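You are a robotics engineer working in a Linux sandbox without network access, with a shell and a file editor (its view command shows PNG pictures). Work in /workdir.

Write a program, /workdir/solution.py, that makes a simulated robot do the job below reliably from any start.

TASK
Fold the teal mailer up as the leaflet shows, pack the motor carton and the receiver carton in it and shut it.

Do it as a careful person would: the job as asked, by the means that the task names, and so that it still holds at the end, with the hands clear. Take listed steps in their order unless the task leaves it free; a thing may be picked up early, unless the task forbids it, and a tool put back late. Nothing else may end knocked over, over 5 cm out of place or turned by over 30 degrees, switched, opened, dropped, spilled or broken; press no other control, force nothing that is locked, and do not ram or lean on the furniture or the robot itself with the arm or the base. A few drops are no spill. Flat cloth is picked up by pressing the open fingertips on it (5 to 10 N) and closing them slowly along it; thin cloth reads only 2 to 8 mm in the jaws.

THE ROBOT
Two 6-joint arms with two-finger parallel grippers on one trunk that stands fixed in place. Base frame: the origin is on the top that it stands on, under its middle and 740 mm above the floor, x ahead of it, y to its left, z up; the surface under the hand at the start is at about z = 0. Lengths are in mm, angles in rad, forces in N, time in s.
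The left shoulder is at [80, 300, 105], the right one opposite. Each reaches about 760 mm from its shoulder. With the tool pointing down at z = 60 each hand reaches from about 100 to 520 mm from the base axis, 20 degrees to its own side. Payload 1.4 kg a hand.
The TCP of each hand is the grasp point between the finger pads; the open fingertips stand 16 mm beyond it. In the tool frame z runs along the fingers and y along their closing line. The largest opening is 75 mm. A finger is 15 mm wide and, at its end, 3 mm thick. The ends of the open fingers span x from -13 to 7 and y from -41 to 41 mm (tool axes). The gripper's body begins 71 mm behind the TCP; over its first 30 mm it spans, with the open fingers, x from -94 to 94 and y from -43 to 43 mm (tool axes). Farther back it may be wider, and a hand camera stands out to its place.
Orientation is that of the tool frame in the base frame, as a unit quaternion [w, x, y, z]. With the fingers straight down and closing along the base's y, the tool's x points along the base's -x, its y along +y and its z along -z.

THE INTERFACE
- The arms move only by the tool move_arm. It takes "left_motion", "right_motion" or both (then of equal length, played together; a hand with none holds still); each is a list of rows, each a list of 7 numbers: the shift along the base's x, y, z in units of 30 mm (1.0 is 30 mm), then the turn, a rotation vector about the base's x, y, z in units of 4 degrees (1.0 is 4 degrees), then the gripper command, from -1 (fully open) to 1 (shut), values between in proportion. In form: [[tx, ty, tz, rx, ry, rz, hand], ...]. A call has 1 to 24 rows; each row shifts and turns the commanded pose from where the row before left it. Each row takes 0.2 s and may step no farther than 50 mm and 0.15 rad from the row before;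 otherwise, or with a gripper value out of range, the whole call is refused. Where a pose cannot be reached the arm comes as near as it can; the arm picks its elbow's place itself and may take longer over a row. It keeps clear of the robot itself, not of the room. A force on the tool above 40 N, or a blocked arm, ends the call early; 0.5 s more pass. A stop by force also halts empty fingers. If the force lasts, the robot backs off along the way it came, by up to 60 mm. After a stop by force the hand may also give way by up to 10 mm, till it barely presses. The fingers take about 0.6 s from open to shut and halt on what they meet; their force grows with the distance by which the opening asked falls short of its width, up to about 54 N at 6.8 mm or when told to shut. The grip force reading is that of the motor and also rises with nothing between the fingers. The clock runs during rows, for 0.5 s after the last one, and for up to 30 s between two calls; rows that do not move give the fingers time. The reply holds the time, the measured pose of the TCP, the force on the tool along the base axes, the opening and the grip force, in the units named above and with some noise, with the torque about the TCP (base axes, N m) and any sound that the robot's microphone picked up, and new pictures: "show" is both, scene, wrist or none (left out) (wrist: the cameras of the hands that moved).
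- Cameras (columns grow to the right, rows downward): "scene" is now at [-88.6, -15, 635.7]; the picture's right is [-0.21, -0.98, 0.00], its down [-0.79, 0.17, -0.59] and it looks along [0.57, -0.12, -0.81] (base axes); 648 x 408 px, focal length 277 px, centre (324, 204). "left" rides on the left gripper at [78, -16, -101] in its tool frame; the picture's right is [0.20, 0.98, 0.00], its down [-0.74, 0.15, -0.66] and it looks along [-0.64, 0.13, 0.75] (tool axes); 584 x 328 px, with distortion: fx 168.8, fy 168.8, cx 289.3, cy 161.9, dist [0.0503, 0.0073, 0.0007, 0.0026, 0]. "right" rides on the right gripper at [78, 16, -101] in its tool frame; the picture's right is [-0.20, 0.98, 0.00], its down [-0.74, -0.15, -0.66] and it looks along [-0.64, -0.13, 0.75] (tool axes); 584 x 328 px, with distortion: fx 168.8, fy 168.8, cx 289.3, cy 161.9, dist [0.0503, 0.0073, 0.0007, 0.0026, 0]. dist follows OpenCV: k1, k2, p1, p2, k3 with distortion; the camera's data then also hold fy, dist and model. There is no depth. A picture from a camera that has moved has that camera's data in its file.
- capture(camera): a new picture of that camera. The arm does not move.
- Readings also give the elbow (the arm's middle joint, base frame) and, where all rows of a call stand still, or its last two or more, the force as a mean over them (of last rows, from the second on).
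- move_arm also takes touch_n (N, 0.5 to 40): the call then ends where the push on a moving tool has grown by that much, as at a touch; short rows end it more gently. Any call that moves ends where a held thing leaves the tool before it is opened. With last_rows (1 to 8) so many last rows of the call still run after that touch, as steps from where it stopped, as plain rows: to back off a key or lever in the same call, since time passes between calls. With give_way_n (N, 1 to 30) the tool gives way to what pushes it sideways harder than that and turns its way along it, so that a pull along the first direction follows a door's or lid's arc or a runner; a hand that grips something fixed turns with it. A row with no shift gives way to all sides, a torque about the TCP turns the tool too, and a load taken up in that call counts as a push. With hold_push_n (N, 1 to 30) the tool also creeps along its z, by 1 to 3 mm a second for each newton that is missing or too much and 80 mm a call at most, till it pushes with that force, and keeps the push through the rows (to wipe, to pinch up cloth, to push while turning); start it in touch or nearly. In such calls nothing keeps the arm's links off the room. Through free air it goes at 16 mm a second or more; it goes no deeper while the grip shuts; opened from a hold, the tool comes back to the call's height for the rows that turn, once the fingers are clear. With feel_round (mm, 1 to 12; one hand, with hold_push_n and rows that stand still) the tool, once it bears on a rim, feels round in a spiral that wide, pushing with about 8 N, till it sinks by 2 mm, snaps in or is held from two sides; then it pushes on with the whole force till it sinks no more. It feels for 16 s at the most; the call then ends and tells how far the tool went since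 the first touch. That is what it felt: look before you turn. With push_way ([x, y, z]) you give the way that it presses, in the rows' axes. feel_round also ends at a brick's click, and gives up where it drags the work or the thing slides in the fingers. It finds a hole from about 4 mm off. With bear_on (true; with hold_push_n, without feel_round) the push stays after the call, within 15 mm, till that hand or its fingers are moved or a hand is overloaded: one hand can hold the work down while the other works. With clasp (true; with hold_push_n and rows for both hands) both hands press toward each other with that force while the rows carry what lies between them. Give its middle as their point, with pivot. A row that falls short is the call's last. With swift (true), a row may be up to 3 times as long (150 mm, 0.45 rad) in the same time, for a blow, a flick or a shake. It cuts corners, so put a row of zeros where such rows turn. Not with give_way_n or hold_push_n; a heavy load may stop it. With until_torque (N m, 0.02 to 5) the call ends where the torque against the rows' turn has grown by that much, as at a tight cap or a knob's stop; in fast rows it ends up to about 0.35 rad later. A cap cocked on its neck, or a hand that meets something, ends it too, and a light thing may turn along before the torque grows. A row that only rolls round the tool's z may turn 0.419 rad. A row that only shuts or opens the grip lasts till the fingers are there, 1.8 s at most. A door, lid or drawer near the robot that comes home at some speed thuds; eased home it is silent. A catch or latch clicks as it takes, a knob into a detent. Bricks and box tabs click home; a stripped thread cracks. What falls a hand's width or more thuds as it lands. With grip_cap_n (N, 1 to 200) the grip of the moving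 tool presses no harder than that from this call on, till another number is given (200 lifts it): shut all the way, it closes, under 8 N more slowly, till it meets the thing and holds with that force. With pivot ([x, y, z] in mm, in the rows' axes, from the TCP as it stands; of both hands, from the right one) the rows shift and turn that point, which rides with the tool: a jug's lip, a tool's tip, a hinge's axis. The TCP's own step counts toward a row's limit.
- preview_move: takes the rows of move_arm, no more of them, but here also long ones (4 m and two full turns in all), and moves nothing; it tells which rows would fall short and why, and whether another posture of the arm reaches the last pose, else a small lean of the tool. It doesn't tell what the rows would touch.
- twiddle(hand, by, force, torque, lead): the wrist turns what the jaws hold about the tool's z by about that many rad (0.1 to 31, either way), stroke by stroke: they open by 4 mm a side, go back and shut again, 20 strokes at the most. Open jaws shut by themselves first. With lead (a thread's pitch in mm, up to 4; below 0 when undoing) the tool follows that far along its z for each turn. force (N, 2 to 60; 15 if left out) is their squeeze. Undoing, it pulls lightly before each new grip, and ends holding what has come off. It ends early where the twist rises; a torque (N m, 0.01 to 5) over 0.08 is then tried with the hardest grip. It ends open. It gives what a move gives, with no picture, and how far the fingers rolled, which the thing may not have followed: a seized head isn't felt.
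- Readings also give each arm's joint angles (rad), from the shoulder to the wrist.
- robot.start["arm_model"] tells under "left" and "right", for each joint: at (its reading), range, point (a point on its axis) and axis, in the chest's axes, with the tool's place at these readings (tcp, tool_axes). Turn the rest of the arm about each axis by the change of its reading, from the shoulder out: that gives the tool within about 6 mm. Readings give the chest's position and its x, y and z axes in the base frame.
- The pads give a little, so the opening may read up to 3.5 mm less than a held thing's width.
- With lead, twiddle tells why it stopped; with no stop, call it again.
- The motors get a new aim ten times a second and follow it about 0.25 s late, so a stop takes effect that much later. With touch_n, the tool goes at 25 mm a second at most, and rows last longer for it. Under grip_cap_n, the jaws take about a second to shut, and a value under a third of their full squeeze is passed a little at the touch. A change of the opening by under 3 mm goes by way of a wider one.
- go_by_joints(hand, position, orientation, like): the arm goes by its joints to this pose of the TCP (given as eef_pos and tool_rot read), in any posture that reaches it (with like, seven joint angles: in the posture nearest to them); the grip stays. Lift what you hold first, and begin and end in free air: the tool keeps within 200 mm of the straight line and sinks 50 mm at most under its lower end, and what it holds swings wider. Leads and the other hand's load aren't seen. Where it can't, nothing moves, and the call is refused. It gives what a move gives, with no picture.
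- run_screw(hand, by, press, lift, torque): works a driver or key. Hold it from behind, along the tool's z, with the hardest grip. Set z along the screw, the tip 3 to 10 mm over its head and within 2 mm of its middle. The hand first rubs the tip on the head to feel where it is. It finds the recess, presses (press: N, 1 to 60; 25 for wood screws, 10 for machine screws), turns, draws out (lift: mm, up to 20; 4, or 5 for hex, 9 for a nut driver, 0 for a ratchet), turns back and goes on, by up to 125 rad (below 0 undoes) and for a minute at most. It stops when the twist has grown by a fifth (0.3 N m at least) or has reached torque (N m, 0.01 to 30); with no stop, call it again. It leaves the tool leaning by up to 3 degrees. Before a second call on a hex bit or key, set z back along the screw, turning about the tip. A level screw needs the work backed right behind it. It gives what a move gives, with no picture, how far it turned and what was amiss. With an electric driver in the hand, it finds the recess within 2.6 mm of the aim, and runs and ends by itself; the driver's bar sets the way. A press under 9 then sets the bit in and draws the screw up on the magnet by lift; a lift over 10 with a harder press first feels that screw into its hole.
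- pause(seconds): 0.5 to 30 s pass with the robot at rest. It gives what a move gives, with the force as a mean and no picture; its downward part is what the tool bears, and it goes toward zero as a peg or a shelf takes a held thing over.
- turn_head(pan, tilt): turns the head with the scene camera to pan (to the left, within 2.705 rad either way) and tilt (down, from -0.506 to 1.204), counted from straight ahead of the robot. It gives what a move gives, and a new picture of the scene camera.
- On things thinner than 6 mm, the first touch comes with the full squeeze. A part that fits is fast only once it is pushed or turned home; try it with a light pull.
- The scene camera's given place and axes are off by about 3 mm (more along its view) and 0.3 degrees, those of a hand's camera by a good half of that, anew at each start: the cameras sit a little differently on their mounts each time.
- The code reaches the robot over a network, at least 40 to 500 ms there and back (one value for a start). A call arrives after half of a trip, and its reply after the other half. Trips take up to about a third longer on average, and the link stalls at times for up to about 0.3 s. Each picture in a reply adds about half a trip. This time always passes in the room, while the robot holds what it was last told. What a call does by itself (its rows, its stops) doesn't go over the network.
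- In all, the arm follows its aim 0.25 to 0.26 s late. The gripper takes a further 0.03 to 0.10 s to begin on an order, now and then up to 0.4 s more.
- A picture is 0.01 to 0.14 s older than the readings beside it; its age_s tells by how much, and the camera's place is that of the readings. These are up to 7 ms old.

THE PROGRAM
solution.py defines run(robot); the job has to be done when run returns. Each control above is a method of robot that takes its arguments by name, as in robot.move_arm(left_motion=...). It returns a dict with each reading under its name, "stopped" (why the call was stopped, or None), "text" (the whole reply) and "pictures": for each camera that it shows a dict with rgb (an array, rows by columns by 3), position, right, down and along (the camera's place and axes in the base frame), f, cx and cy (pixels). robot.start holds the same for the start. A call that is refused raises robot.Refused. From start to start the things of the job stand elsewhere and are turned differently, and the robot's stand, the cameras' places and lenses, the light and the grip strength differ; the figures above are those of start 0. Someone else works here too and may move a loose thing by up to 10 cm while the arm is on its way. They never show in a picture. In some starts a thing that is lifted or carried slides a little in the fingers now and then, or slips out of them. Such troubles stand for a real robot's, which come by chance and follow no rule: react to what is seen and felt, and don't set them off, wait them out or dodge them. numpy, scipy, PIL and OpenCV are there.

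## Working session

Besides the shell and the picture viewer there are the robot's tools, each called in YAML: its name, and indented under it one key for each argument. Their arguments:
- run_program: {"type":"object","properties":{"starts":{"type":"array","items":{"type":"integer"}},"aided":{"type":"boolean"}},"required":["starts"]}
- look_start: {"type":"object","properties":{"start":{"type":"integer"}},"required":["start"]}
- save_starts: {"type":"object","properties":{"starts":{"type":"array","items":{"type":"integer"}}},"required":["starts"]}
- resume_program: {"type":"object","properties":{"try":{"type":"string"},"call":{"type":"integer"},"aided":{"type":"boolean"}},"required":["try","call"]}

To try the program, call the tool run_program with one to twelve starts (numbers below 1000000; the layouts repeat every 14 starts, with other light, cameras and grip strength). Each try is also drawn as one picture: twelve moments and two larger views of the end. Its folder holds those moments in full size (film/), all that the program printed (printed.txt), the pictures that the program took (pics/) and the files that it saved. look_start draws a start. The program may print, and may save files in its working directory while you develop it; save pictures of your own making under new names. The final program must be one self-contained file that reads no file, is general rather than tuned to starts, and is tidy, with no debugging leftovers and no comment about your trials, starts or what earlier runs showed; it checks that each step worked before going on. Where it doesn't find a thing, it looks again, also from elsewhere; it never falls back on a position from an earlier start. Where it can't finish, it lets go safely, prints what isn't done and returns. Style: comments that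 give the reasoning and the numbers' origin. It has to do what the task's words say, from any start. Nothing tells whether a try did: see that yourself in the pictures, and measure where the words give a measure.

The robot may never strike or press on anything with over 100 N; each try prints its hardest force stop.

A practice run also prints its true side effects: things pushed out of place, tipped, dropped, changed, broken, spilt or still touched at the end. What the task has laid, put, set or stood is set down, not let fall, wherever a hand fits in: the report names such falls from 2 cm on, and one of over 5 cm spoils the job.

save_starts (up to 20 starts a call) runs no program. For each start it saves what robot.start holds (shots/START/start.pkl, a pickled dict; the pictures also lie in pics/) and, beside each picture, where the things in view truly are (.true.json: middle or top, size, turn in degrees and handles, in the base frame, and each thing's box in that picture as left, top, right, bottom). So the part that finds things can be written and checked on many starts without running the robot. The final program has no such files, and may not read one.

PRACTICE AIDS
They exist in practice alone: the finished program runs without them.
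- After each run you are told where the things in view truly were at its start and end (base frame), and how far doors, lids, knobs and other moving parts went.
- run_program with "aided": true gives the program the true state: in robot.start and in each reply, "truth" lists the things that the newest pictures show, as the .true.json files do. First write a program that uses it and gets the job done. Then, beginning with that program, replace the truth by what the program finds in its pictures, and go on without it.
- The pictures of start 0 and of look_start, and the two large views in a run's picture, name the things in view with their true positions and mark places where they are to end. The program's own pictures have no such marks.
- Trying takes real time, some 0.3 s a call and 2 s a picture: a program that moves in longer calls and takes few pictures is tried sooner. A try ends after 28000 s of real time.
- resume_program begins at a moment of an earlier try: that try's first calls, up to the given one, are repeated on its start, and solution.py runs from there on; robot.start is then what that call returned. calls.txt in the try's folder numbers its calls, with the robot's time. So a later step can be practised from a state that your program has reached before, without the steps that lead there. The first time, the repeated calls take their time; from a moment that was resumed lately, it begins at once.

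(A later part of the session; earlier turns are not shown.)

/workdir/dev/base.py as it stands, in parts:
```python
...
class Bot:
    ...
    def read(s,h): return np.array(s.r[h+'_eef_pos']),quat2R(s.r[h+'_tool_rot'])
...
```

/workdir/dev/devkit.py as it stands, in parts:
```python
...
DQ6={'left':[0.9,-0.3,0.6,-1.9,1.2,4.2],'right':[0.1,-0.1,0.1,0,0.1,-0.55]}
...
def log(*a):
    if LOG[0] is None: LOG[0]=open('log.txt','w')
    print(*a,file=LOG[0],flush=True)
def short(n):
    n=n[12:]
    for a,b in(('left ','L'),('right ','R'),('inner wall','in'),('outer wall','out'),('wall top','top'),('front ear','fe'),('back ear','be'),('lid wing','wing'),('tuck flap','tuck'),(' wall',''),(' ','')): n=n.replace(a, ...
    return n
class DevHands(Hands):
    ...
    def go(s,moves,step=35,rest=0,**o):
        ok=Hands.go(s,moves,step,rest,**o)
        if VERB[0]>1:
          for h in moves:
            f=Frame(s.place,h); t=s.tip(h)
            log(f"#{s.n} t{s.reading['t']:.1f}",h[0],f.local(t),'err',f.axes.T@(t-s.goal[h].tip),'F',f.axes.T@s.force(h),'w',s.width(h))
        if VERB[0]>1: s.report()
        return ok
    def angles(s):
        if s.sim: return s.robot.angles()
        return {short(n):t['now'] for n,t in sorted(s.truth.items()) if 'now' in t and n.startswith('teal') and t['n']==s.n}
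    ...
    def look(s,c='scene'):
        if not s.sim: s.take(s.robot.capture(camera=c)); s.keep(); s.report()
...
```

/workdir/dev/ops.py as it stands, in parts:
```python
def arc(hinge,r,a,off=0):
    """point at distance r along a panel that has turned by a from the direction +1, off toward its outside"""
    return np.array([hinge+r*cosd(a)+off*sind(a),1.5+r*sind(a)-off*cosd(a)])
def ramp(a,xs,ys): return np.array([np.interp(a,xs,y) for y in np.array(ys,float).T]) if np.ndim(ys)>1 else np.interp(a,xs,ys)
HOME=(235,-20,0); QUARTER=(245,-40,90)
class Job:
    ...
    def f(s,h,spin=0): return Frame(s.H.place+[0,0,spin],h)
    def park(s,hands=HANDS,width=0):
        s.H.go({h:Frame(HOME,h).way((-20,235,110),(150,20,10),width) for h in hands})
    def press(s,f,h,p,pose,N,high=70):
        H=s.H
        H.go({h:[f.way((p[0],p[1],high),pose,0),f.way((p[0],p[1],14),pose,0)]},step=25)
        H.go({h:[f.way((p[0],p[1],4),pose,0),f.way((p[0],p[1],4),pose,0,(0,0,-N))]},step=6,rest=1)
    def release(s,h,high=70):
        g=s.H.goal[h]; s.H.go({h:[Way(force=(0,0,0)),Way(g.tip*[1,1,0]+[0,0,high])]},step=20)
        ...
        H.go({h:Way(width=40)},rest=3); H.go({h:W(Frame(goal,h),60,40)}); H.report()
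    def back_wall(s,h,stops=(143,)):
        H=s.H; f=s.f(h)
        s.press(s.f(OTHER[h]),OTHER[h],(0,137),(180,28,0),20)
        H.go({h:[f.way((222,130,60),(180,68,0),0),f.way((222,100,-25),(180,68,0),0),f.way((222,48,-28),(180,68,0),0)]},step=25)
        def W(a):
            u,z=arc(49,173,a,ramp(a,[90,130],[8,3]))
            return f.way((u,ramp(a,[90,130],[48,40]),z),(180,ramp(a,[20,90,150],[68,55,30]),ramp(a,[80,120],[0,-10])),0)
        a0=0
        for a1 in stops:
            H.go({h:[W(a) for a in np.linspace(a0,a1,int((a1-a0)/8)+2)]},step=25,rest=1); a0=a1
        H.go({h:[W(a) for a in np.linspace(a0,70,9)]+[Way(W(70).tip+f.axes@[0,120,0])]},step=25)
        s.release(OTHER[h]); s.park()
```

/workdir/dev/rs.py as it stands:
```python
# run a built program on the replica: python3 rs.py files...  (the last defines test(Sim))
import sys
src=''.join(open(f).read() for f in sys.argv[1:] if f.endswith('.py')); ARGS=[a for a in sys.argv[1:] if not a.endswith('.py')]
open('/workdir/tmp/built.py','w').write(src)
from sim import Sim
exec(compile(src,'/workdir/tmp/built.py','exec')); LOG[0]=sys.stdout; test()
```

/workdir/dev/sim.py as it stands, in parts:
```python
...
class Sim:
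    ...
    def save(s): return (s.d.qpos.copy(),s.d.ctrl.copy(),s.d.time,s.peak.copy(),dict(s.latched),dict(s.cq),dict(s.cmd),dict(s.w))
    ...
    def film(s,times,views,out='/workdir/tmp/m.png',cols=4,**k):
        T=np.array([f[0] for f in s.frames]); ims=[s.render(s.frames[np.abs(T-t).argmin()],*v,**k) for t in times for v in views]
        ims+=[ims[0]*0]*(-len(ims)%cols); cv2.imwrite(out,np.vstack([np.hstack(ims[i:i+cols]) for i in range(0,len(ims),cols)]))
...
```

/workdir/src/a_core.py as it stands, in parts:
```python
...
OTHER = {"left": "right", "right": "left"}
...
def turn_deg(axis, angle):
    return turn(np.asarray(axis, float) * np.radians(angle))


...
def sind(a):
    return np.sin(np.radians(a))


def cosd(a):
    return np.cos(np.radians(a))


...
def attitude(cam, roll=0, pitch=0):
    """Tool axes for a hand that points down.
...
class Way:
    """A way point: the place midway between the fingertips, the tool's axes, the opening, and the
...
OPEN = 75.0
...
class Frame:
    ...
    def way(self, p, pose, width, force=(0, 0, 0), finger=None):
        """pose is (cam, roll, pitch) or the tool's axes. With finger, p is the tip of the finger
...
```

```bash
cd /workdir; ls runs; ls runs/033*; cat runs/033*/log.txt; ls runs/033*/film; cat dev/flat.py
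```

```text
002_start1
003_start4
004_start4
005_start4
006_start6
007_start6
008_start6
009_start6
010_start6
011_start6
012_start6
013_start6
014_start6
015_start6
016_start6
017_start6
018_start6
019_start6
020_start6
021_start6
022_start6
023_start6
024_start6
025_start6
026_start6
027_start6
028_start6
029_start6
030_start6
031_start6
032_start6
033_start6
calls.txt
film
film.png
hist.pkl
log.txt
pics
printed.txt
solution.py
#44 t106.6 r [ -1.9 134.8  15. ] err [-1.9 -2.2  1. ] F [0.6 2.3 2.8] w 0.0
     [232. -20.   0.] tilt 0 front=83 Lfe=-14 Rfe=-14 
#45 t109.2 r [ -2.3 137.6   0.4] err [-2.3  0.6 -3.6] F [  0.5   3.  -14.8] w 0.0
#46 t113.8 l [219.5  48.4 -29.1] err [-2.5  0.4 -1.1] F [-0.1  0.1  0.1] w 0.0
     [232. -20.   0.] tilt 0 front=83 Rfe=-14 
#47 t116.0 l [205.7  52.8  70.1] err [  2.9   3.8 -11. ] F [-0.5 -0.9  1.2] w 0.0
     [232. -21.   0.] tilt 8 back=14 front=83 lid=10 Rbe=4 Rfe=-13 Rout=6 Rtop=2 
#48 t119.0 l [ 58.2  50.4 173.6] err [ 1.2  2.4 -0.9] F [ 0.4 -3.3 -0.8] w 0.0
     [232. -20.   0.] tilt 0 back=11 front=83 Lfe=-14 Rfe=-13 Rtop=2 
#49 t121.0 l [ -5.2  46.8 165.2] err [-0.2  2.8 -0.7] F [-0.4 -3.  -1.7] w 0.0
#50 t122.8 l [-48.2  42.7 143.2] err [-0.9  1.7 -2.1] F [-0.6 -0.4 -0.7] w 0.0
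     [232. -20.   0.] tilt 0 back=11 front=83 Lfe=-13 Rfe=-13 Rtop=2 
#51 t124.5 l [-71.9  41.3 124.7] err [-0.7  1.3 -1.3] F [-0.1  0.1  0.1] w 0.0
#52 t126.3 l [-88.   41.2 107.4] err [-0.6  1.2 -0.6] F [-0.3 -0.5 -0.7] w 0.0
#53 t127.9 l [-100.1   41.4   90.1] err [-0.8  1.4 -0.5] F [-0.1 -0.2 -0.3] w 0.0
#54 t133.3 l [116.6 169.  162.7] err [0.9 1.  1.4] F [ 0.5 -1.  -0.5] w 0.0
     [232. -20.   0.] tilt 0 back=11 front=83 Rfe=-13 Rtop=2 
#55 t136.2 r [ -3.  135.6  69.7] err [-2.  -2.4 -0.3] F [0.5 2.  2. ] w 0.0
     [233. -19.   0.] tilt 11 back=12 front=83 Rfe=-13 
#56 t138.6 l [-15.2 234.3 108.3] err [ 2.8  0.3 -1.7] F [-0.4  0.1  0.5] w 0.0
#56 t138.6 r [-19.5 235.8 109. ] err [-1.5 -0.2 -1. ] F [-0.   0.1 -0.1] w 0.0
     [233. -19.   0.] tilt 11 front=83 Lfe=-13 Rfe=-13 
00_42s.png
01_49s.png
02_61s.png
03_66s.png
04_80s.png
05_86s.png
06_98s.png
07_104s.png
08_121s.png
09_128s.png
10_139s.png
11_139s.png
import numpy as np,cv2
from scipy.ndimage import map_coordinates
from scipy.optimize import least_squares
from scipy.spatial.transform import Rotation as Rot
def rv(v): return Rot.from_rotvec(v).as_matrix()
HALF=[(99,0),(100.4,5.2),(104.3,9.1),(109.5,10.5),(109.5,80),(107.3,80),(106,99),(91.5,124.3),(57,124.3),(52.5,120),(52,80),(49.8,83),(49.8,144.3),(45.8,144.3),(42.8,209.8),(0,209.8),
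(-42.8,209.8),(-45.8,144.3),(-49.8,144.3),(-49.8,83),(-52,80),(-52.5,120),(-57,124.3),(-91.5,124.3),(-106,99),(-107.3,80),(-110,80),(-110,72),(-113,71.5),(-115,80.8),(-118.6,90.5),(-125.3,100.5),(-132.6,108.5),(-146.6,119.8),(-154.3,124),(-179,124),(-197.5,72.5),(-204,72.5),(-204,67.3),(-238,67),(-247,64),(-253.5,58.5),(-257.5,51),(-259,42),(-259,0)]
SKIP={9,10,11,18,19,20,26,27,4,12,17,36,37}
def samples(step=6):
    P=[];N=[];I=[]
    for s in(1,-1):
        for i in range(len(HALF)-1):
            if i in SKIP and i not in (9,11,18,20): continue
            a=np.array(HALF[i])*[1,s]; b=np.array(HALF[i+1])*[1,s]
            if i in(9,20): continue
            if i==11: a=np.array([49.8,127*s])
            if i==18: b=np.array([-49.8,127*s])
            if i==14: b=np.array([12,209.8*s])
            if i==15: a=np.array([-12,209.8*s])
            L=np.linalg.norm(b-a); t=(b-a)/L; n=max(1,int(L/step))
            for k in range(n): P.append([*(a+(b-a)*(k+.5)/n),3]); N.append([t[1]*s,-t[0]*s,0]); I.append(i)
    return np.array(P),np.array(N),np.array(I)
def proj(c,Rc,pc,P):
    d=(P-pc)@Rc; z=np.maximum(d[:,2],1e-3); x=d[:,0]/z; y=d[:,1]/z
    if 'dist' in c:
        k1,k2,p1,p2,k3=c['dist']; r2=x*x+y*y; g=1+k1*r2+k2*r2*r2
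        x,y=x*g+2*p1*x*y+p2*(r2+2*x*x),y*g+p1*(r2+2*y*y)+2*p2*x*y
    return np.stack([c['cx']+c['f']*x,c['cy']+c['f']*y],-1)+OFF
OFF=-0.5
def camR(c):
    R=np.column_stack([c['right'],c['down'],c['along']]); U,_,V=np.linalg.svd(R); return U@V
def maps(rgb):
    f=cv2.GaussianBlur(rgb.astype(np.float32),(0,0),0.6)
    return f[...,1]-f[...,0],f[...,1]
def find(c,M,Rc,pc,P,N,rad):
    C,G=M
    a=proj(c,Rc,pc,P); n0=proj(c,Rc,pc,P+N*0.5)-a; t=proj(c,Rc,pc,P+np.cross([0,0,1],N)*0.5)-a
    t/=np.linalg.norm(t,axis=1)[:,None]+1e-9; n=np.c_[t[:,1],-t[:,0]]; n*=np.sign((n*n0).sum(1))[:,None]
    s=np.arange(-rad-3,rad+3.01,0.5)
    X=a[:,None]+n[:,None]*s[None,:,None]
    h,w=C.shape
    ins=(X[...,0]>1)&(X[...,0]<w-2)&(X[...,1]>1)&(X[...,1]<h-2)
    cc=map_coordinates(C,[X[...,1],X[...,0]],order=1,mode='nearest'); gg=map_coordinates(G,[X[...,1],X[...,0]],order=1,mode='nearest')
    te=cc/(2*gg-cc+8)
    k=np.arange(6,len(s)-6)
    g=cc[:,k-2]-cc[:,k+2]
    ok=(te[:,k-5]>0.16)&(te[:,k+6]<0.08)&(gg[:,k+6]>0.75*gg[:,k-5])&ins[:,k-6]&ins[:,k+6]
    sc=np.where(ok,g/(gg[:,k-5]+5)*np.exp(-0.5*(s[k]/rad)**2),-1)
    j=sc.argmax(1); i=np.arange(len(P)); good=sc[i,j]>0.08
    kk=k[j]; gm=lambda o:cc[i,kk+o-2]-cc[i,kk+o+2]
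    den=gm(-1)-2*gm(0)+gm(1); off=np.clip(np.where(den<-1e-6,0.5*(gm(-1)-gm(1))/np.minimum(den,-1e-6),0),-1,1)
    q=a+n*(s[kk]+0.5*off)[:,None]
    good&=((P-pc)@Rc[:,2]>30)&(np.linalg.norm(n0,axis=1)>0.1)
    return good,q,n
def fitcam(c,P,N,rads=(25,18,12,7,4,3,3)):
    M=maps(c['rgb']); R0=camR(c); p0=np.array(c['position']); x=np.zeros(6)
    for rad in rads:
        g,q,n=find(c,M,rv(x[3:]/200)@R0,p0+x[:3],P,N,rad)
        f=lambda x:np.r_[((proj(c,rv(x[3:]/200)@R0,p0+x[:3],P[g])-q[g])*n[g]).sum(1),x*(0.3 if rad>10 else 0.02)]
        r=least_squares(f,x,loss='soft_l1' if rad>5 else 'cauchy',f_scale=max(0.5,rad/6)); x=r.x
    e=r.fun[:-6]
    return rv(x[3:]/200)@R0,p0+x[:3],x,e,g,q,n
```

View /workdir/start0/pics/000_scene.png

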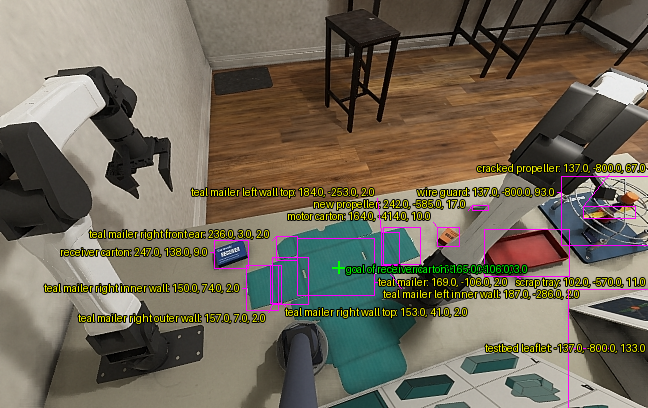

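View /workdir/runs/033_start6/film.png

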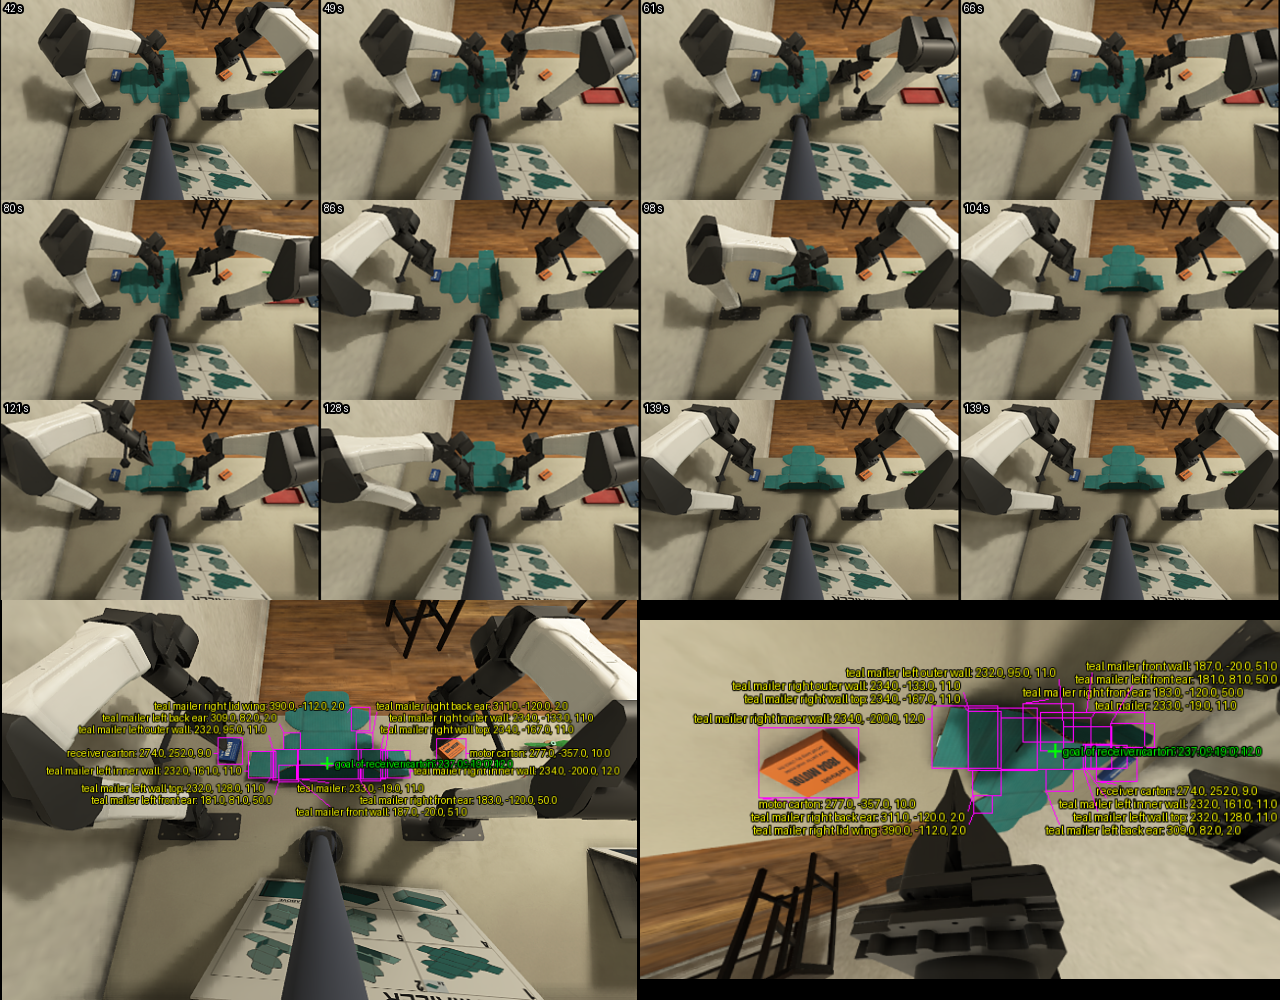

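```bash
cd /workdir/dev; python3 - <<'E'
s=open('ops.py').read()
i=s.index('    def back_wall')
s=s[:i]+'''    def back_wall(s,h,peak=140):
        H=s.H; f=s.f(h); o=OTHER[h]; g=s.f(o)
        s.press(g,o,(-5,45),(90,0,30),20,90)
        H.go({h:[f.way((222,130,60),(180,68,0),0),f.way((222,100,-30),(180,68,0),0),f.way((222,35,-42),(180,68,0),0)]},step=25)
        def W(a):
            u,z=arc(49,173,a,ramp(a,[0,60,90,130],[30,20,8,3]))
            return f.way((u,ramp(a,[60,90],[35,42]),z),(180,ramp(a,[20,90,150],[68,55,30]),ramp(a,[80,120],[0,-10])),0)
        H.go({h:[W(a) for a in np.linspace(0,88,12)]},step=25,rest=1); H.look()
        H.go({h:[W(a) for a in np.linspace(88,40,6)]},step=25)
        s.release(o,40); H.go({o:g.way((0,137,50),(180,28,0),0)}); s.press(g,o,(0,137),(180,28,0),20,40)
        H.go({h:[W(a) for a in np.linspace(40,peak,13)]},step=25,rest=1); H.look()
        H.go({h:[W(a) for a in np.linspace(peak,65,9)]+[Way(W(65).tip+f.axes@[0,130,0])]},step=25)
        s.release(o); s.park()
    def grip_way(s,f,a,w,dz=0,N=0):
        return f.way(fold((-84,48,1.5),front=a)+[0,0,dz],(90,a-90,22),w,(0,0,-N))
    def hold_front(s,h,N=10):
        H=s.H; f=s.f(h); a=s.angle('front'); s.grip=(f,a)
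        H.go({h:[s.grip_way(f,a,36,60),s.grip_way(f,a,36)]},step=25)
        H.go({h:s.grip_way(f,a,0)},rest=2); H.go({h:s.grip_way(f,a,0,0,N)},rest=1)
    def let_go(s,h):
        H=s.H; H.go({h:[Way(force=(0,0,0)),Way(width=36),Way(width=36),Way(H.goal[h].tip+[0,0,60])]},step=25)
    def angle(s,n):
        return s.H.angles()[n] if s.H.sim else {short(k):t['now'] for k,t in s.H.truth.items() if 'now' in t and k.startswith('teal')}[n]
    def back_ear(s,h,peak=150):
        H=s.H; f=s.f(h); a=s.angle('back')
        def W(e,r=33):
            return f.way(fold((79,79.7+r,-4),ear=e,back=a),leaning(ramp(e,[70,150],[180,125]),ramp(e,[60,150],[90,150]),ramp(e,[60,150],[48,35])),0)
        H.go({h:[Way(W(-35).tip+f.axes@[0,50,40],W(-35).R,0),W(-35)]},step=25)
        H.go({h:[W(e) for e in np.linspace(-20,peak,15)]},step=12,rest=1); H.look()
        H.go({h:[W(e) for e in np.linspace(peak,70,6)]+[Way(W(70).tip+f.axes@[-15,40,30])]},step=20)
    def front_ear(s,h,peak=150):
        H=s.H; f=s.f(h); a=s.angle('front')
        def W(e,r=33):
            return f.way(fold((-79,79.7+r,-4),ear=e,front=a),(180,25,ramp(e,[0,90,140],[25,12,0])),0)
        H.go({h:[Way(W(0).tip+f.axes@[20,40,50],W(0).R,0),Way(W(-45).tip+f.axes@[0,25,50]),W(-45)]},step=25)
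        H.go({h:[W(e) for e in np.linspace(-25,peak,15)]},step=12,rest=1); H.look()
        H.go({h:[W(e) for e in np.linspace(peak,70,6)]+[Way(W(70).tip+f.axes@[0,40,40])]},step=20)
    def side(s,h,u=-15):
        H=s.H; o=OTHER[h]; f=s.f(h); g,a=s.grip
        H.go({o:s.grip_way(g,a,0,28),h:f.way((u,240,30),(180,55,0),0)},step=25)
        H.go({h:[f.way((u,228,4),(180,55,0),0),f.way((u,190,4),(180,55,0),0)]},step=12,rest=1); H.look()
        def A(b): return f.way(fold((u,190,-3),outer=b),(180,ramp(b,[30,90],[55,60]),ramp(b,[10,60],[0,15])),0)
        H.go({o:[s.grip_way(g,a,0),s.grip_way(g,a,0,0,12)],h:A(8)},step=12,rest=1)
        H.go({h:[A(b) for b in np.linspace(8,90,9)]},step=18,rest=1); H.look()
        def N(t,w=None):
            p=fold((u,193,-.5),inner=max(t-90,min(t/2,7)),top=t-max(t-90,min(t/2,7)),outer=90)
            roll=ramp(t,[45,70,90,120,150,170],[60,47,35,20,6,0])
            if w is None: w=min(OPEN,(85.5-p[1])/cosd(roll)) if t>45 else OPEN
            return f.way(p,(180,roll,15),w,finger=(0,-1,1))
        H.go({h:[N(5,w) for w in np.linspace(0,75,11)]},step=12)
        H.go({h:[N(t) for t in (15,30,45,60,72)]},step=10,rest=1); H.look()
        H.go({h:[N(t) for t in (84,96,108,120)]},step=6,rest=1); H.look()
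        s.let_go(o); s.park([o])
        H.go({h:[N(t) for t in (130,140,150,160,170)]},step=5,rest=1); H.look()
        H.go({h:f.way((u,80,20),(180,0,15),0,(0,0,-3))},step=5,rest=3); H.look()
        H.go({h:[Way(width=30,force=(0,0,0)),Way(width=30),f.way((u-15,80,90),(180,0,15),30)]},step=20); s.park([h]); H.look()
CREASE=dict(front=((-49,0),(0,1,0)),back=((49,0),(0,-1,0)),lid=((110,0),(0,-1,0)),tuck=((203.5,0),(0,-1,0)),ear=((0,79.7),(1,0,0)),outer=((0,83.3),(1,0,0)),top=((0,144.3),(1,0,0)),inner=((0,151),(1,0,0)),wing=((0,71.4),(1,0,0)))
def fold(p,**angles):
    for n,a in angles.items():
        c=np.array([*CREASE[n][0],1.5]); p=c+turn_deg(CREASE[n][1],a)@(p-c)
    return p
def leaning(cam,toward,angle): return turn_deg([-sind(toward),cosd(toward),0],angle)@attitude(cam)
'''
open('ops.py','w').write(s)
E
cat > m1.py <<'E'
def run(robot):
    H=DevHands(robot,DQ6,('032_start6',43)); J=Job(H)
    try:
        J.back_wall('left'); H.look()
    except GiveUp as e: log('GIVEUP',e)
def test():
    S=Sim(HOME,405,angles={'front':80}); H=DevHands(S); J=Job(H); J.park(); t0=S.d.time
    J.back_wall('left'); pickle.dump(S.save(),open('/workdir/tmp/s1.pkl','wb'))
    S.film(list(np.linspace(t0+3,S.d.time,12)),[(160,20)],cols=4,sc=0.7,c=(270,-20,90),size=(330,250))
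E
time python3 rs.py ../src/a_core.py devkit.py ops.py m1.py
```

```text
#1 t1.8 l [-23.2 235.4 111.2] err [-3.2  0.4  1.2] F [ 0.4 -0.3 -0.6] w 0
#1 t1.8 r [-22.8 235.  111.2] err [-2.8  0.   1.2] F [ 0.3 -0.3 -1. ] w 0
     [235. -20.  -0.] tilt 0 front=80 | 
#2 t4.9 r [-7.1 46.6 11.2] err [-2.1  1.6 -2.8] F [-0.   0.6  1.9] w 0
#3 t6.8 r [-6.  45.4  4.1] err [-1.   0.6  0.1] F [  0.1  -0.1 -20. ] w 0
     [235.  -20.1   0. ] tilt 0 front=80 | r_pad/base:33
#4 t10.7 l [219.1  33.6 -42. ] err [-2.9 -2.4  0. ] F [0.4 1.  0.3] w 0
     [235. -21.   0.] tilt 0 front=80 | r_pad/base:31 l_cam/table:1
#5 t15.8 l [ 82.9  46.1 171.7] err [20.3  2.3 -2.4] F [-3.9 -0.3  0.2] w 0
     [235.8 -21.6  -0.6] tilt 0 front=80 back=76 lid=11 | l_cam/table:1 r_pad/base:35 l_f2/tuck:4 l_f1/tuck:6 r_m5/tuck:4
#6 t18.3 l [194.6  41.9  91.4] err [ 0.5  1.  -3.5] F [ 0.  -0.3  0.1] w 0
     [236.6 -22.1  -1.1] tilt 0 front=80 back=39 | l_f1/tuck:5 r_m5/tuck:3 r_pad/base:31 l_f2/tuck:6
#7 t20.0 r [-3.2 41.7 42.9] err [ 2.6 -1.3  2.9] F [-0.4 -0.4 -0.4] w 0
     [236.7 -22.2  -1.2] tilt 0 front=80 back=39 | r_pad/base:29 l_f2/tuck:1
#8 t23.1 r [  1.1 135.2  49.8] err [-0.1  0.4 -0.2] F [-0.1 -0.3 -0.4] w 0
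     [236.8 -22.2  -1.2] tilt 0 front=80 back=39 | l_f2/tuck:0
#9 t24.0 r [ -0.1 135.3  13. ] err [-1.2  0.5 -1. ] F [ 0. -0. -0.] w 0
     [236.8 -22.2  -1.2] tilt 0 front=80 back=39 | l_f2/tuck:0
#10 t25.9 r [  0.9 136.    1.6] err [ 0.1 -0.1 -2.4] F [ -0.4   0.5 -19.4] w 0
     [238.3 -21.   -1.7] tilt 1 front=80 back=40 Rtop=3 | l_f2/tuck:0 r_pad/Rout:29 l_f1/tuck:3
#12 t31.7 l [-85.9  39.4 117.3] err [ 0.1 -0.7  2.3] F [-0.2 -0.3 -0.7] w 0
     [238.3 -20.5  -1.6] tilt 0 front=80 back=130 lid=15 tuck=3 Rbe=-2 | r_pad/Rout:32 l_f1/tuck:2 l_f0/tuck:1 l_pad/tuck:2
#13 t36.6 l [154.1 156.1 150.2] err [ 1.5  2.3 -0.4] F [-0.4 -1.6 -1. ] w 0
     [230.  -16.3   3.3] tilt 2 front=80 back=72 Rtop=2 | l_pad/tuck:2 r_pad/Rout:44 l_f0/tuck:0 l_f1/tuck:0
#14 t38.7 r [  2.7 140.1  73.4] err [ 1.3 -2.4  3.4] F [-0.3 -0.4 -2.8] w 0
     [220.7 -15.2   5.2] tilt 0 front=80 back=71 | r_pad/Rout:23
#15 t40.6 l [ 12.6 230.  111.1] err [-2.6  0.3  1.1] F [ 0.3 -0.2 -0.6] w 0
#15 t40.6 r [-27.  238.6 110.8] err [0.4 0.3 0.8] F [-0.1 -0.4 -1.1] w 0
real	0m10.024s
user	0m8.575s
sys	0m0.208s
```

View /workdir/tmp/m.png

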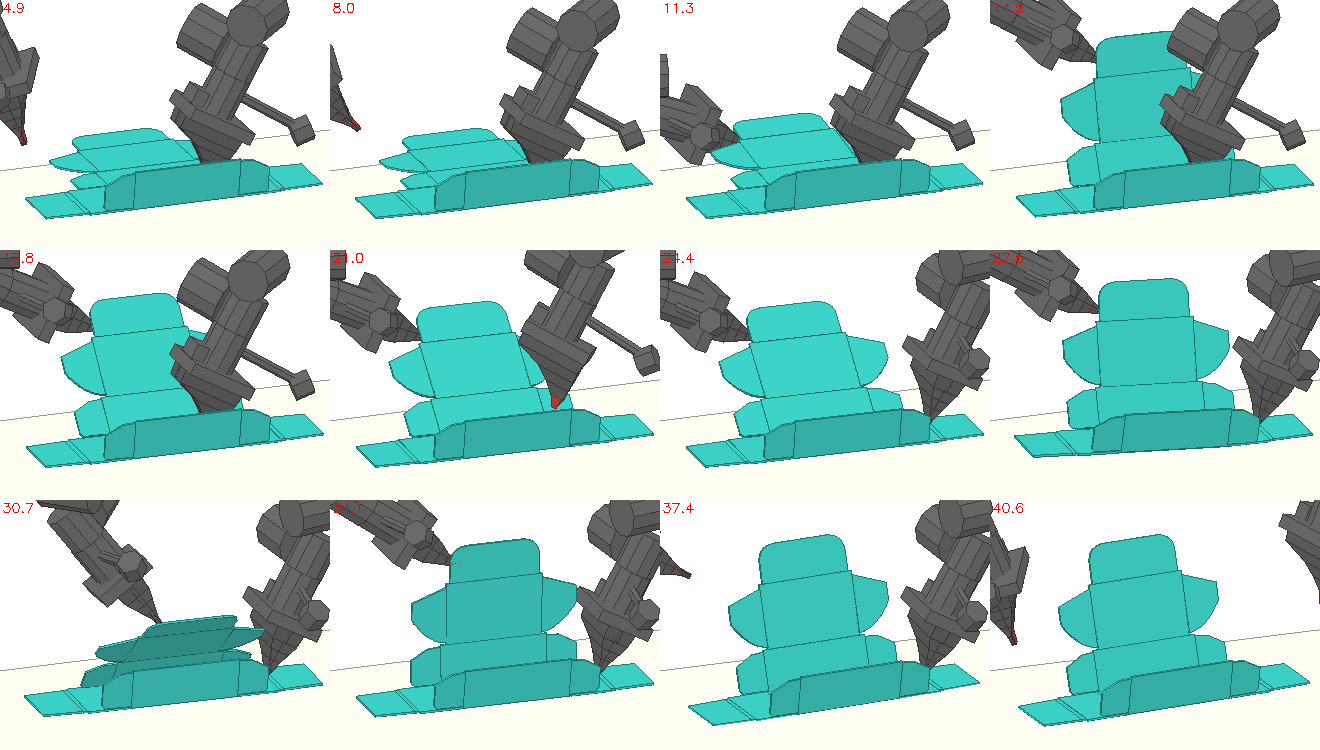

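```bash
cd /workdir/dev; python3 - <<'E'
s=open('ops.py').read()
s=s.replace("s.press(g,o,(-5,45),(90,0,30),20,90)","s.press(g,o,(-8,55),(90,0,33),18,90)")
s=s.replace("f.way((222,130,60),(180,68,0),0),f.way((222,100,-30),(180,68,0),0),f.way((222,35,-42),(180,68,0),0)","f.way((222,130,60),(180,68,-15),0),f.way((222,105,-28),(180,68,-15),0),f.way((222,35,-38),(180,68,-15),0)")
s=s.replace("ramp(a,[80,120],[0,-10])","ramp(a,[0,40,80,120],[-15,0,0,-10])")
s=s.replace("np.linspace(0,88,12)","np.linspace(0,76,10)").replace("np.linspace(88,40,6)","np.linspace(76,32,6)").replace("np.linspace(40,peak,13)","np.linspace(32,peak,14)")
open('ops.py','w').write(s)
E
cat > m1.py <<'E'
def test():
    S=Sim(HOME,405,angles={'front':80,'back':73,'lid':4}); H=DevHands(S); J=Job(H); J.park(); t0=S.d.time
    J.hold_front('right'); J.back_ear('left'); J.front_ear('left'); J.let_go('right'); t1=S.d.time; J.park()
    J.hold_front('left'); J.back_ear('right'); J.front_ear('right')
    pickle.dump(S.save(),open('/workdir/tmp/s2.pkl','wb'))
    S.film(list(np.linspace(t0+6,t1,16)),[(150,35)],cols=4,sc=0.9,c=(230,20,60),size=(330,250))
E
time python3 rs.py ../src/a_core.py devkit.py ops.py m1.py
```

```text
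#1 t1.8 l [-23.2 235.4 111.2] err [-3.2  0.4  1.2] F [ 0.4 -0.3 -0.6] w 0
#1 t1.8 r [-22.8 235.  111.2] err [-2.8  0.   1.2] F [ 0.3 -0.3 -1. ] w 0
     [235. -20.   0.] tilt 0 front=80 back=71 lid=3 | 
#2 t4.9 r [-56.5  49.8  33.5] err [-1.3  1.8 -2.5] F [-0.2  0.2  1.3] w 36.0
#3 t5.8 r [-54.9  49.2  34. ] err [ 0.4  0.9 -1.9] F [-0.6  0.3  1.3] w 2.6
     [235.  -19.5   0.2] tilt 0 front=79 back=71 lid=3 | r_pad/front:108
#4 t6.9 r [-54.7  48.8  33.9] err [-2.5 -0.6 -2.1] F [ 0.   0.6 -8.9] w 1.9
     [231.7 -18.2   0.5] tilt 0 front=79 back=71 lid=3 | r_pad/front:117 r_f0/front:37 r_f1/front:28 r_f2/front:37
#5 t9.0 l [ 80.1 103.2  20.6] err [-2.3 -0.6 -1.7] F [0.3 1.1 1. ] w 0
     [229.8 -18.2   0.3] tilt 0 front=81 back=71 lid=3 | r_pad/front:175 r_f0/front:0 r_f1/front:0 r_f2/front:34
#6 t13.9 l [83.5 48.5 56. ] err [25.  -1.9 19.3] F [-4.8 -0.9 -1.1] w 0
     [215.5 -18.9   4.6] tilt 0 front=82 back=121 lid=-5 tuck=-15 Lwing=7 | r_pad/front:162 r_f0/front:9 r_f1/front:0 r_f2/front:42 l_f1/Lbe:2 l_f0/Lbe:2 l_pad/Lbe:2 l_rail/Lwing:10 r_rail/tuck:6 l_rail/lid:11 l_stalk/Lwing:1
#7 t18.0 l [ 29.2 137.5  70.1] err [0.8 0.1 0.8] F [-0.1 -0.5 -0.5] w 0
     [222.2 -20.1   1.6] tilt 0 front=82 back=71 lid=3 Lwing=6 | l_rail/lid:9 r_rail/tuck:6 r_pad/front:179 l_stalk/Lwing:4 l_rail/Lwing:3 r_f0/front:33 r_f1/front:18 l_f1/Lbe:2 r_f2/front:39 l_f0/Lbe:1 l_pad/Lbe:2
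#8 t20.5 l [-81.9 100.1  25.2] err [-0.5  1.6 -2.1] F [-0.3  0.6  1.3] w 0
     [222.7 -20.    1.2] tilt 0 front=82 back=71 lid=3 Lwing=6 | r_pad/front:145 r_f1/front:20 r_f2/front:23 r_f0/front:0
#9 t24.0 l [-49.2  84.8  28.3] err [ 1.5 18.8 -5.9] F [-1.5 -5.8 -3.5] w 0
     [239.  -33.2  -0.1] tilt 0 front=78 back=71 lid=3 Lfe=84 Lwing=6 | r_pad/front:173 l_f0/Lfe:4 r_f1/front:1 r_f2/front:43 r_f0/front:4 l_pad/Lfe:12 l_f1/Lfe:3
#10 t26.1 l [-34.2 141.4  77.1] err [ 1.  -0.5  1.8] F [ 0.  -0.5 -1.1] w 0
     [230.7 -26.2   0.7] tilt 0 front=80 back=71 lid=3 Lfe=47 Lwing=6 | l_pad/Lfe:8 r_pad/front:161 r_f1/front:18 r_f2/front:36 r_f0/front:7 l_f1/Lfe:2
#11 t28.0 r [-51.3  39.6  98.5] err [ 0.2 -1.8  2.5] F [ 0.2 -0.3 -1.7] w 36.0
     [230.8 -26.    0.7] tilt 0 front=80 back=71 lid=3 Lfe=47 Lwing=6 | r_pad/front:108
#12 t30.5 l [-12.5 241.9 109.7] err [ 0.3  0.8 -0.3] F [-0.1 -0.3 -0.2] w 0
#12 t30.5 r [-18.4 229.3 109.6] err [ 0.2  0.4 -0.4] F [-0.1 -0.1 -0.2] w 0
#13 t33.4 l [-56.7  49.8  33.2] err [-1.6  1.8 -2.8] F [-0.1  0.2  1.1] w 36.0
#14 t34.3 l [-54.7  49.2  33.5] err [-0.6  1.1 -2.4] F [-0.3  0.3  1.1] w 2.6
     [229.6 -26.4   0.4] tilt 0 front=80 back=71 lid=3 Lfe=47 Lwing=6 | l_pad/front:108
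#15 t35.4 l [-54.8  49.1  33.4] err [-0.3  0.7 -2.6] F [-0.4  0.5 -8.8] w 2.6
     [230.  -26.7   0.4] tilt 0 front=80 back=71 lid=3 Lfe=47 Lwing=7 | l_pad/front:110 l_f1/front:0 l_f2/front:38 l_f0/front:3
#16 t37.5 r [ 82.5 100.9  20.7] err [-2.1 -0.9 -1.4] F [0.3 1.1 1.1] w 0
     [226.7 -28.2   0.2] tilt 0 front=80 back=71 lid=3 Lfe=47 Lwing=6 | l_pad/front:169 l_f0/front:36 l_f1/front:22 l_f2/front:32
#17 t42.4 r [83.2 43.6 57.1] err [21.5 -5.2 20.3] F [-2.7 -1.3 -3. ] w 0
     [211.5 -26.8  -4.5] tilt 0 front=81 back=119 lid=-2 tuck=-12 Lfe=47 Lwing=7 Rwing=-3 | l_pad/front:180 r_f1/Rbe:2 l_f0/front:3 l_f1/front:8 l_f2/front:30 r_f0/Rbe:2 r_rail/Rwing:12 l_rail/tuck:13 r_rail/lid:18 r_stalk/Rwing:4
#18 t46.5 r [ 38.  133.7  70.2] err [0.9 0.2 0.7] F [-0.1 -0.6 -0.6] w 0
     [212.1 -28.8  -0.8] tilt 0 front=83 back=71 lid=3 Lfe=47 Lwing=6 | l_rail/tuck:5 l_pad/front:182 r_rail/lid:9 r_stalk/Rwing:12 l_f0/front:23 l_f1/front:15 l_f2/front:41 r_rail/Rwing:9 r_f1/Rbe:2 r_f0/Rbe:0
#19 t49.0 r [-85.5 100.9  26.1] err [-0.5  1.3 -2. ] F [-0.2  0.5  1.2] w 0
     [217.  -28.   -0.5] tilt 0 front=82 back=71 lid=3 Lfe=47 Lwing=6 | l_pad/front:109 l_f0/front:7 l_f1/front:0 l_f2/front:43
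#20 t52.5 r [-38.6  71.6  30.4] err [ 6.3  9.1 -3.4] F [-1.6 -3.4 -0.9] w 0
     [225.  -19.9  -0.2] tilt 0 front=80 back=71 lid=3 Lfe=47 Lwing=6 Rfe=137 | l_pad/front:129 r_f0/Rfe:3 l_f0/front:77 l_f1/front:42 l_f2/front:44 r_pad/Rfe:6 r_f1/Rfe:3
#21 t54.6 r [-38.8 143.9  76. ] err [ 1.  -0.3  1.3] F [ 0.  -0.4 -0.9] w 0
     [226.1 -20.4   0.1] tilt 0 front=80 back=71 lid=3 Lfe=47 Lwing=6 Rfe=82 | l_pad/front:110 r_pad/Rfe:5 l_f0/front:4 l_f1/front:0 l_f2/front:33
real	0m10.543s
user	0m10.657s
sys	0m0.080s
```

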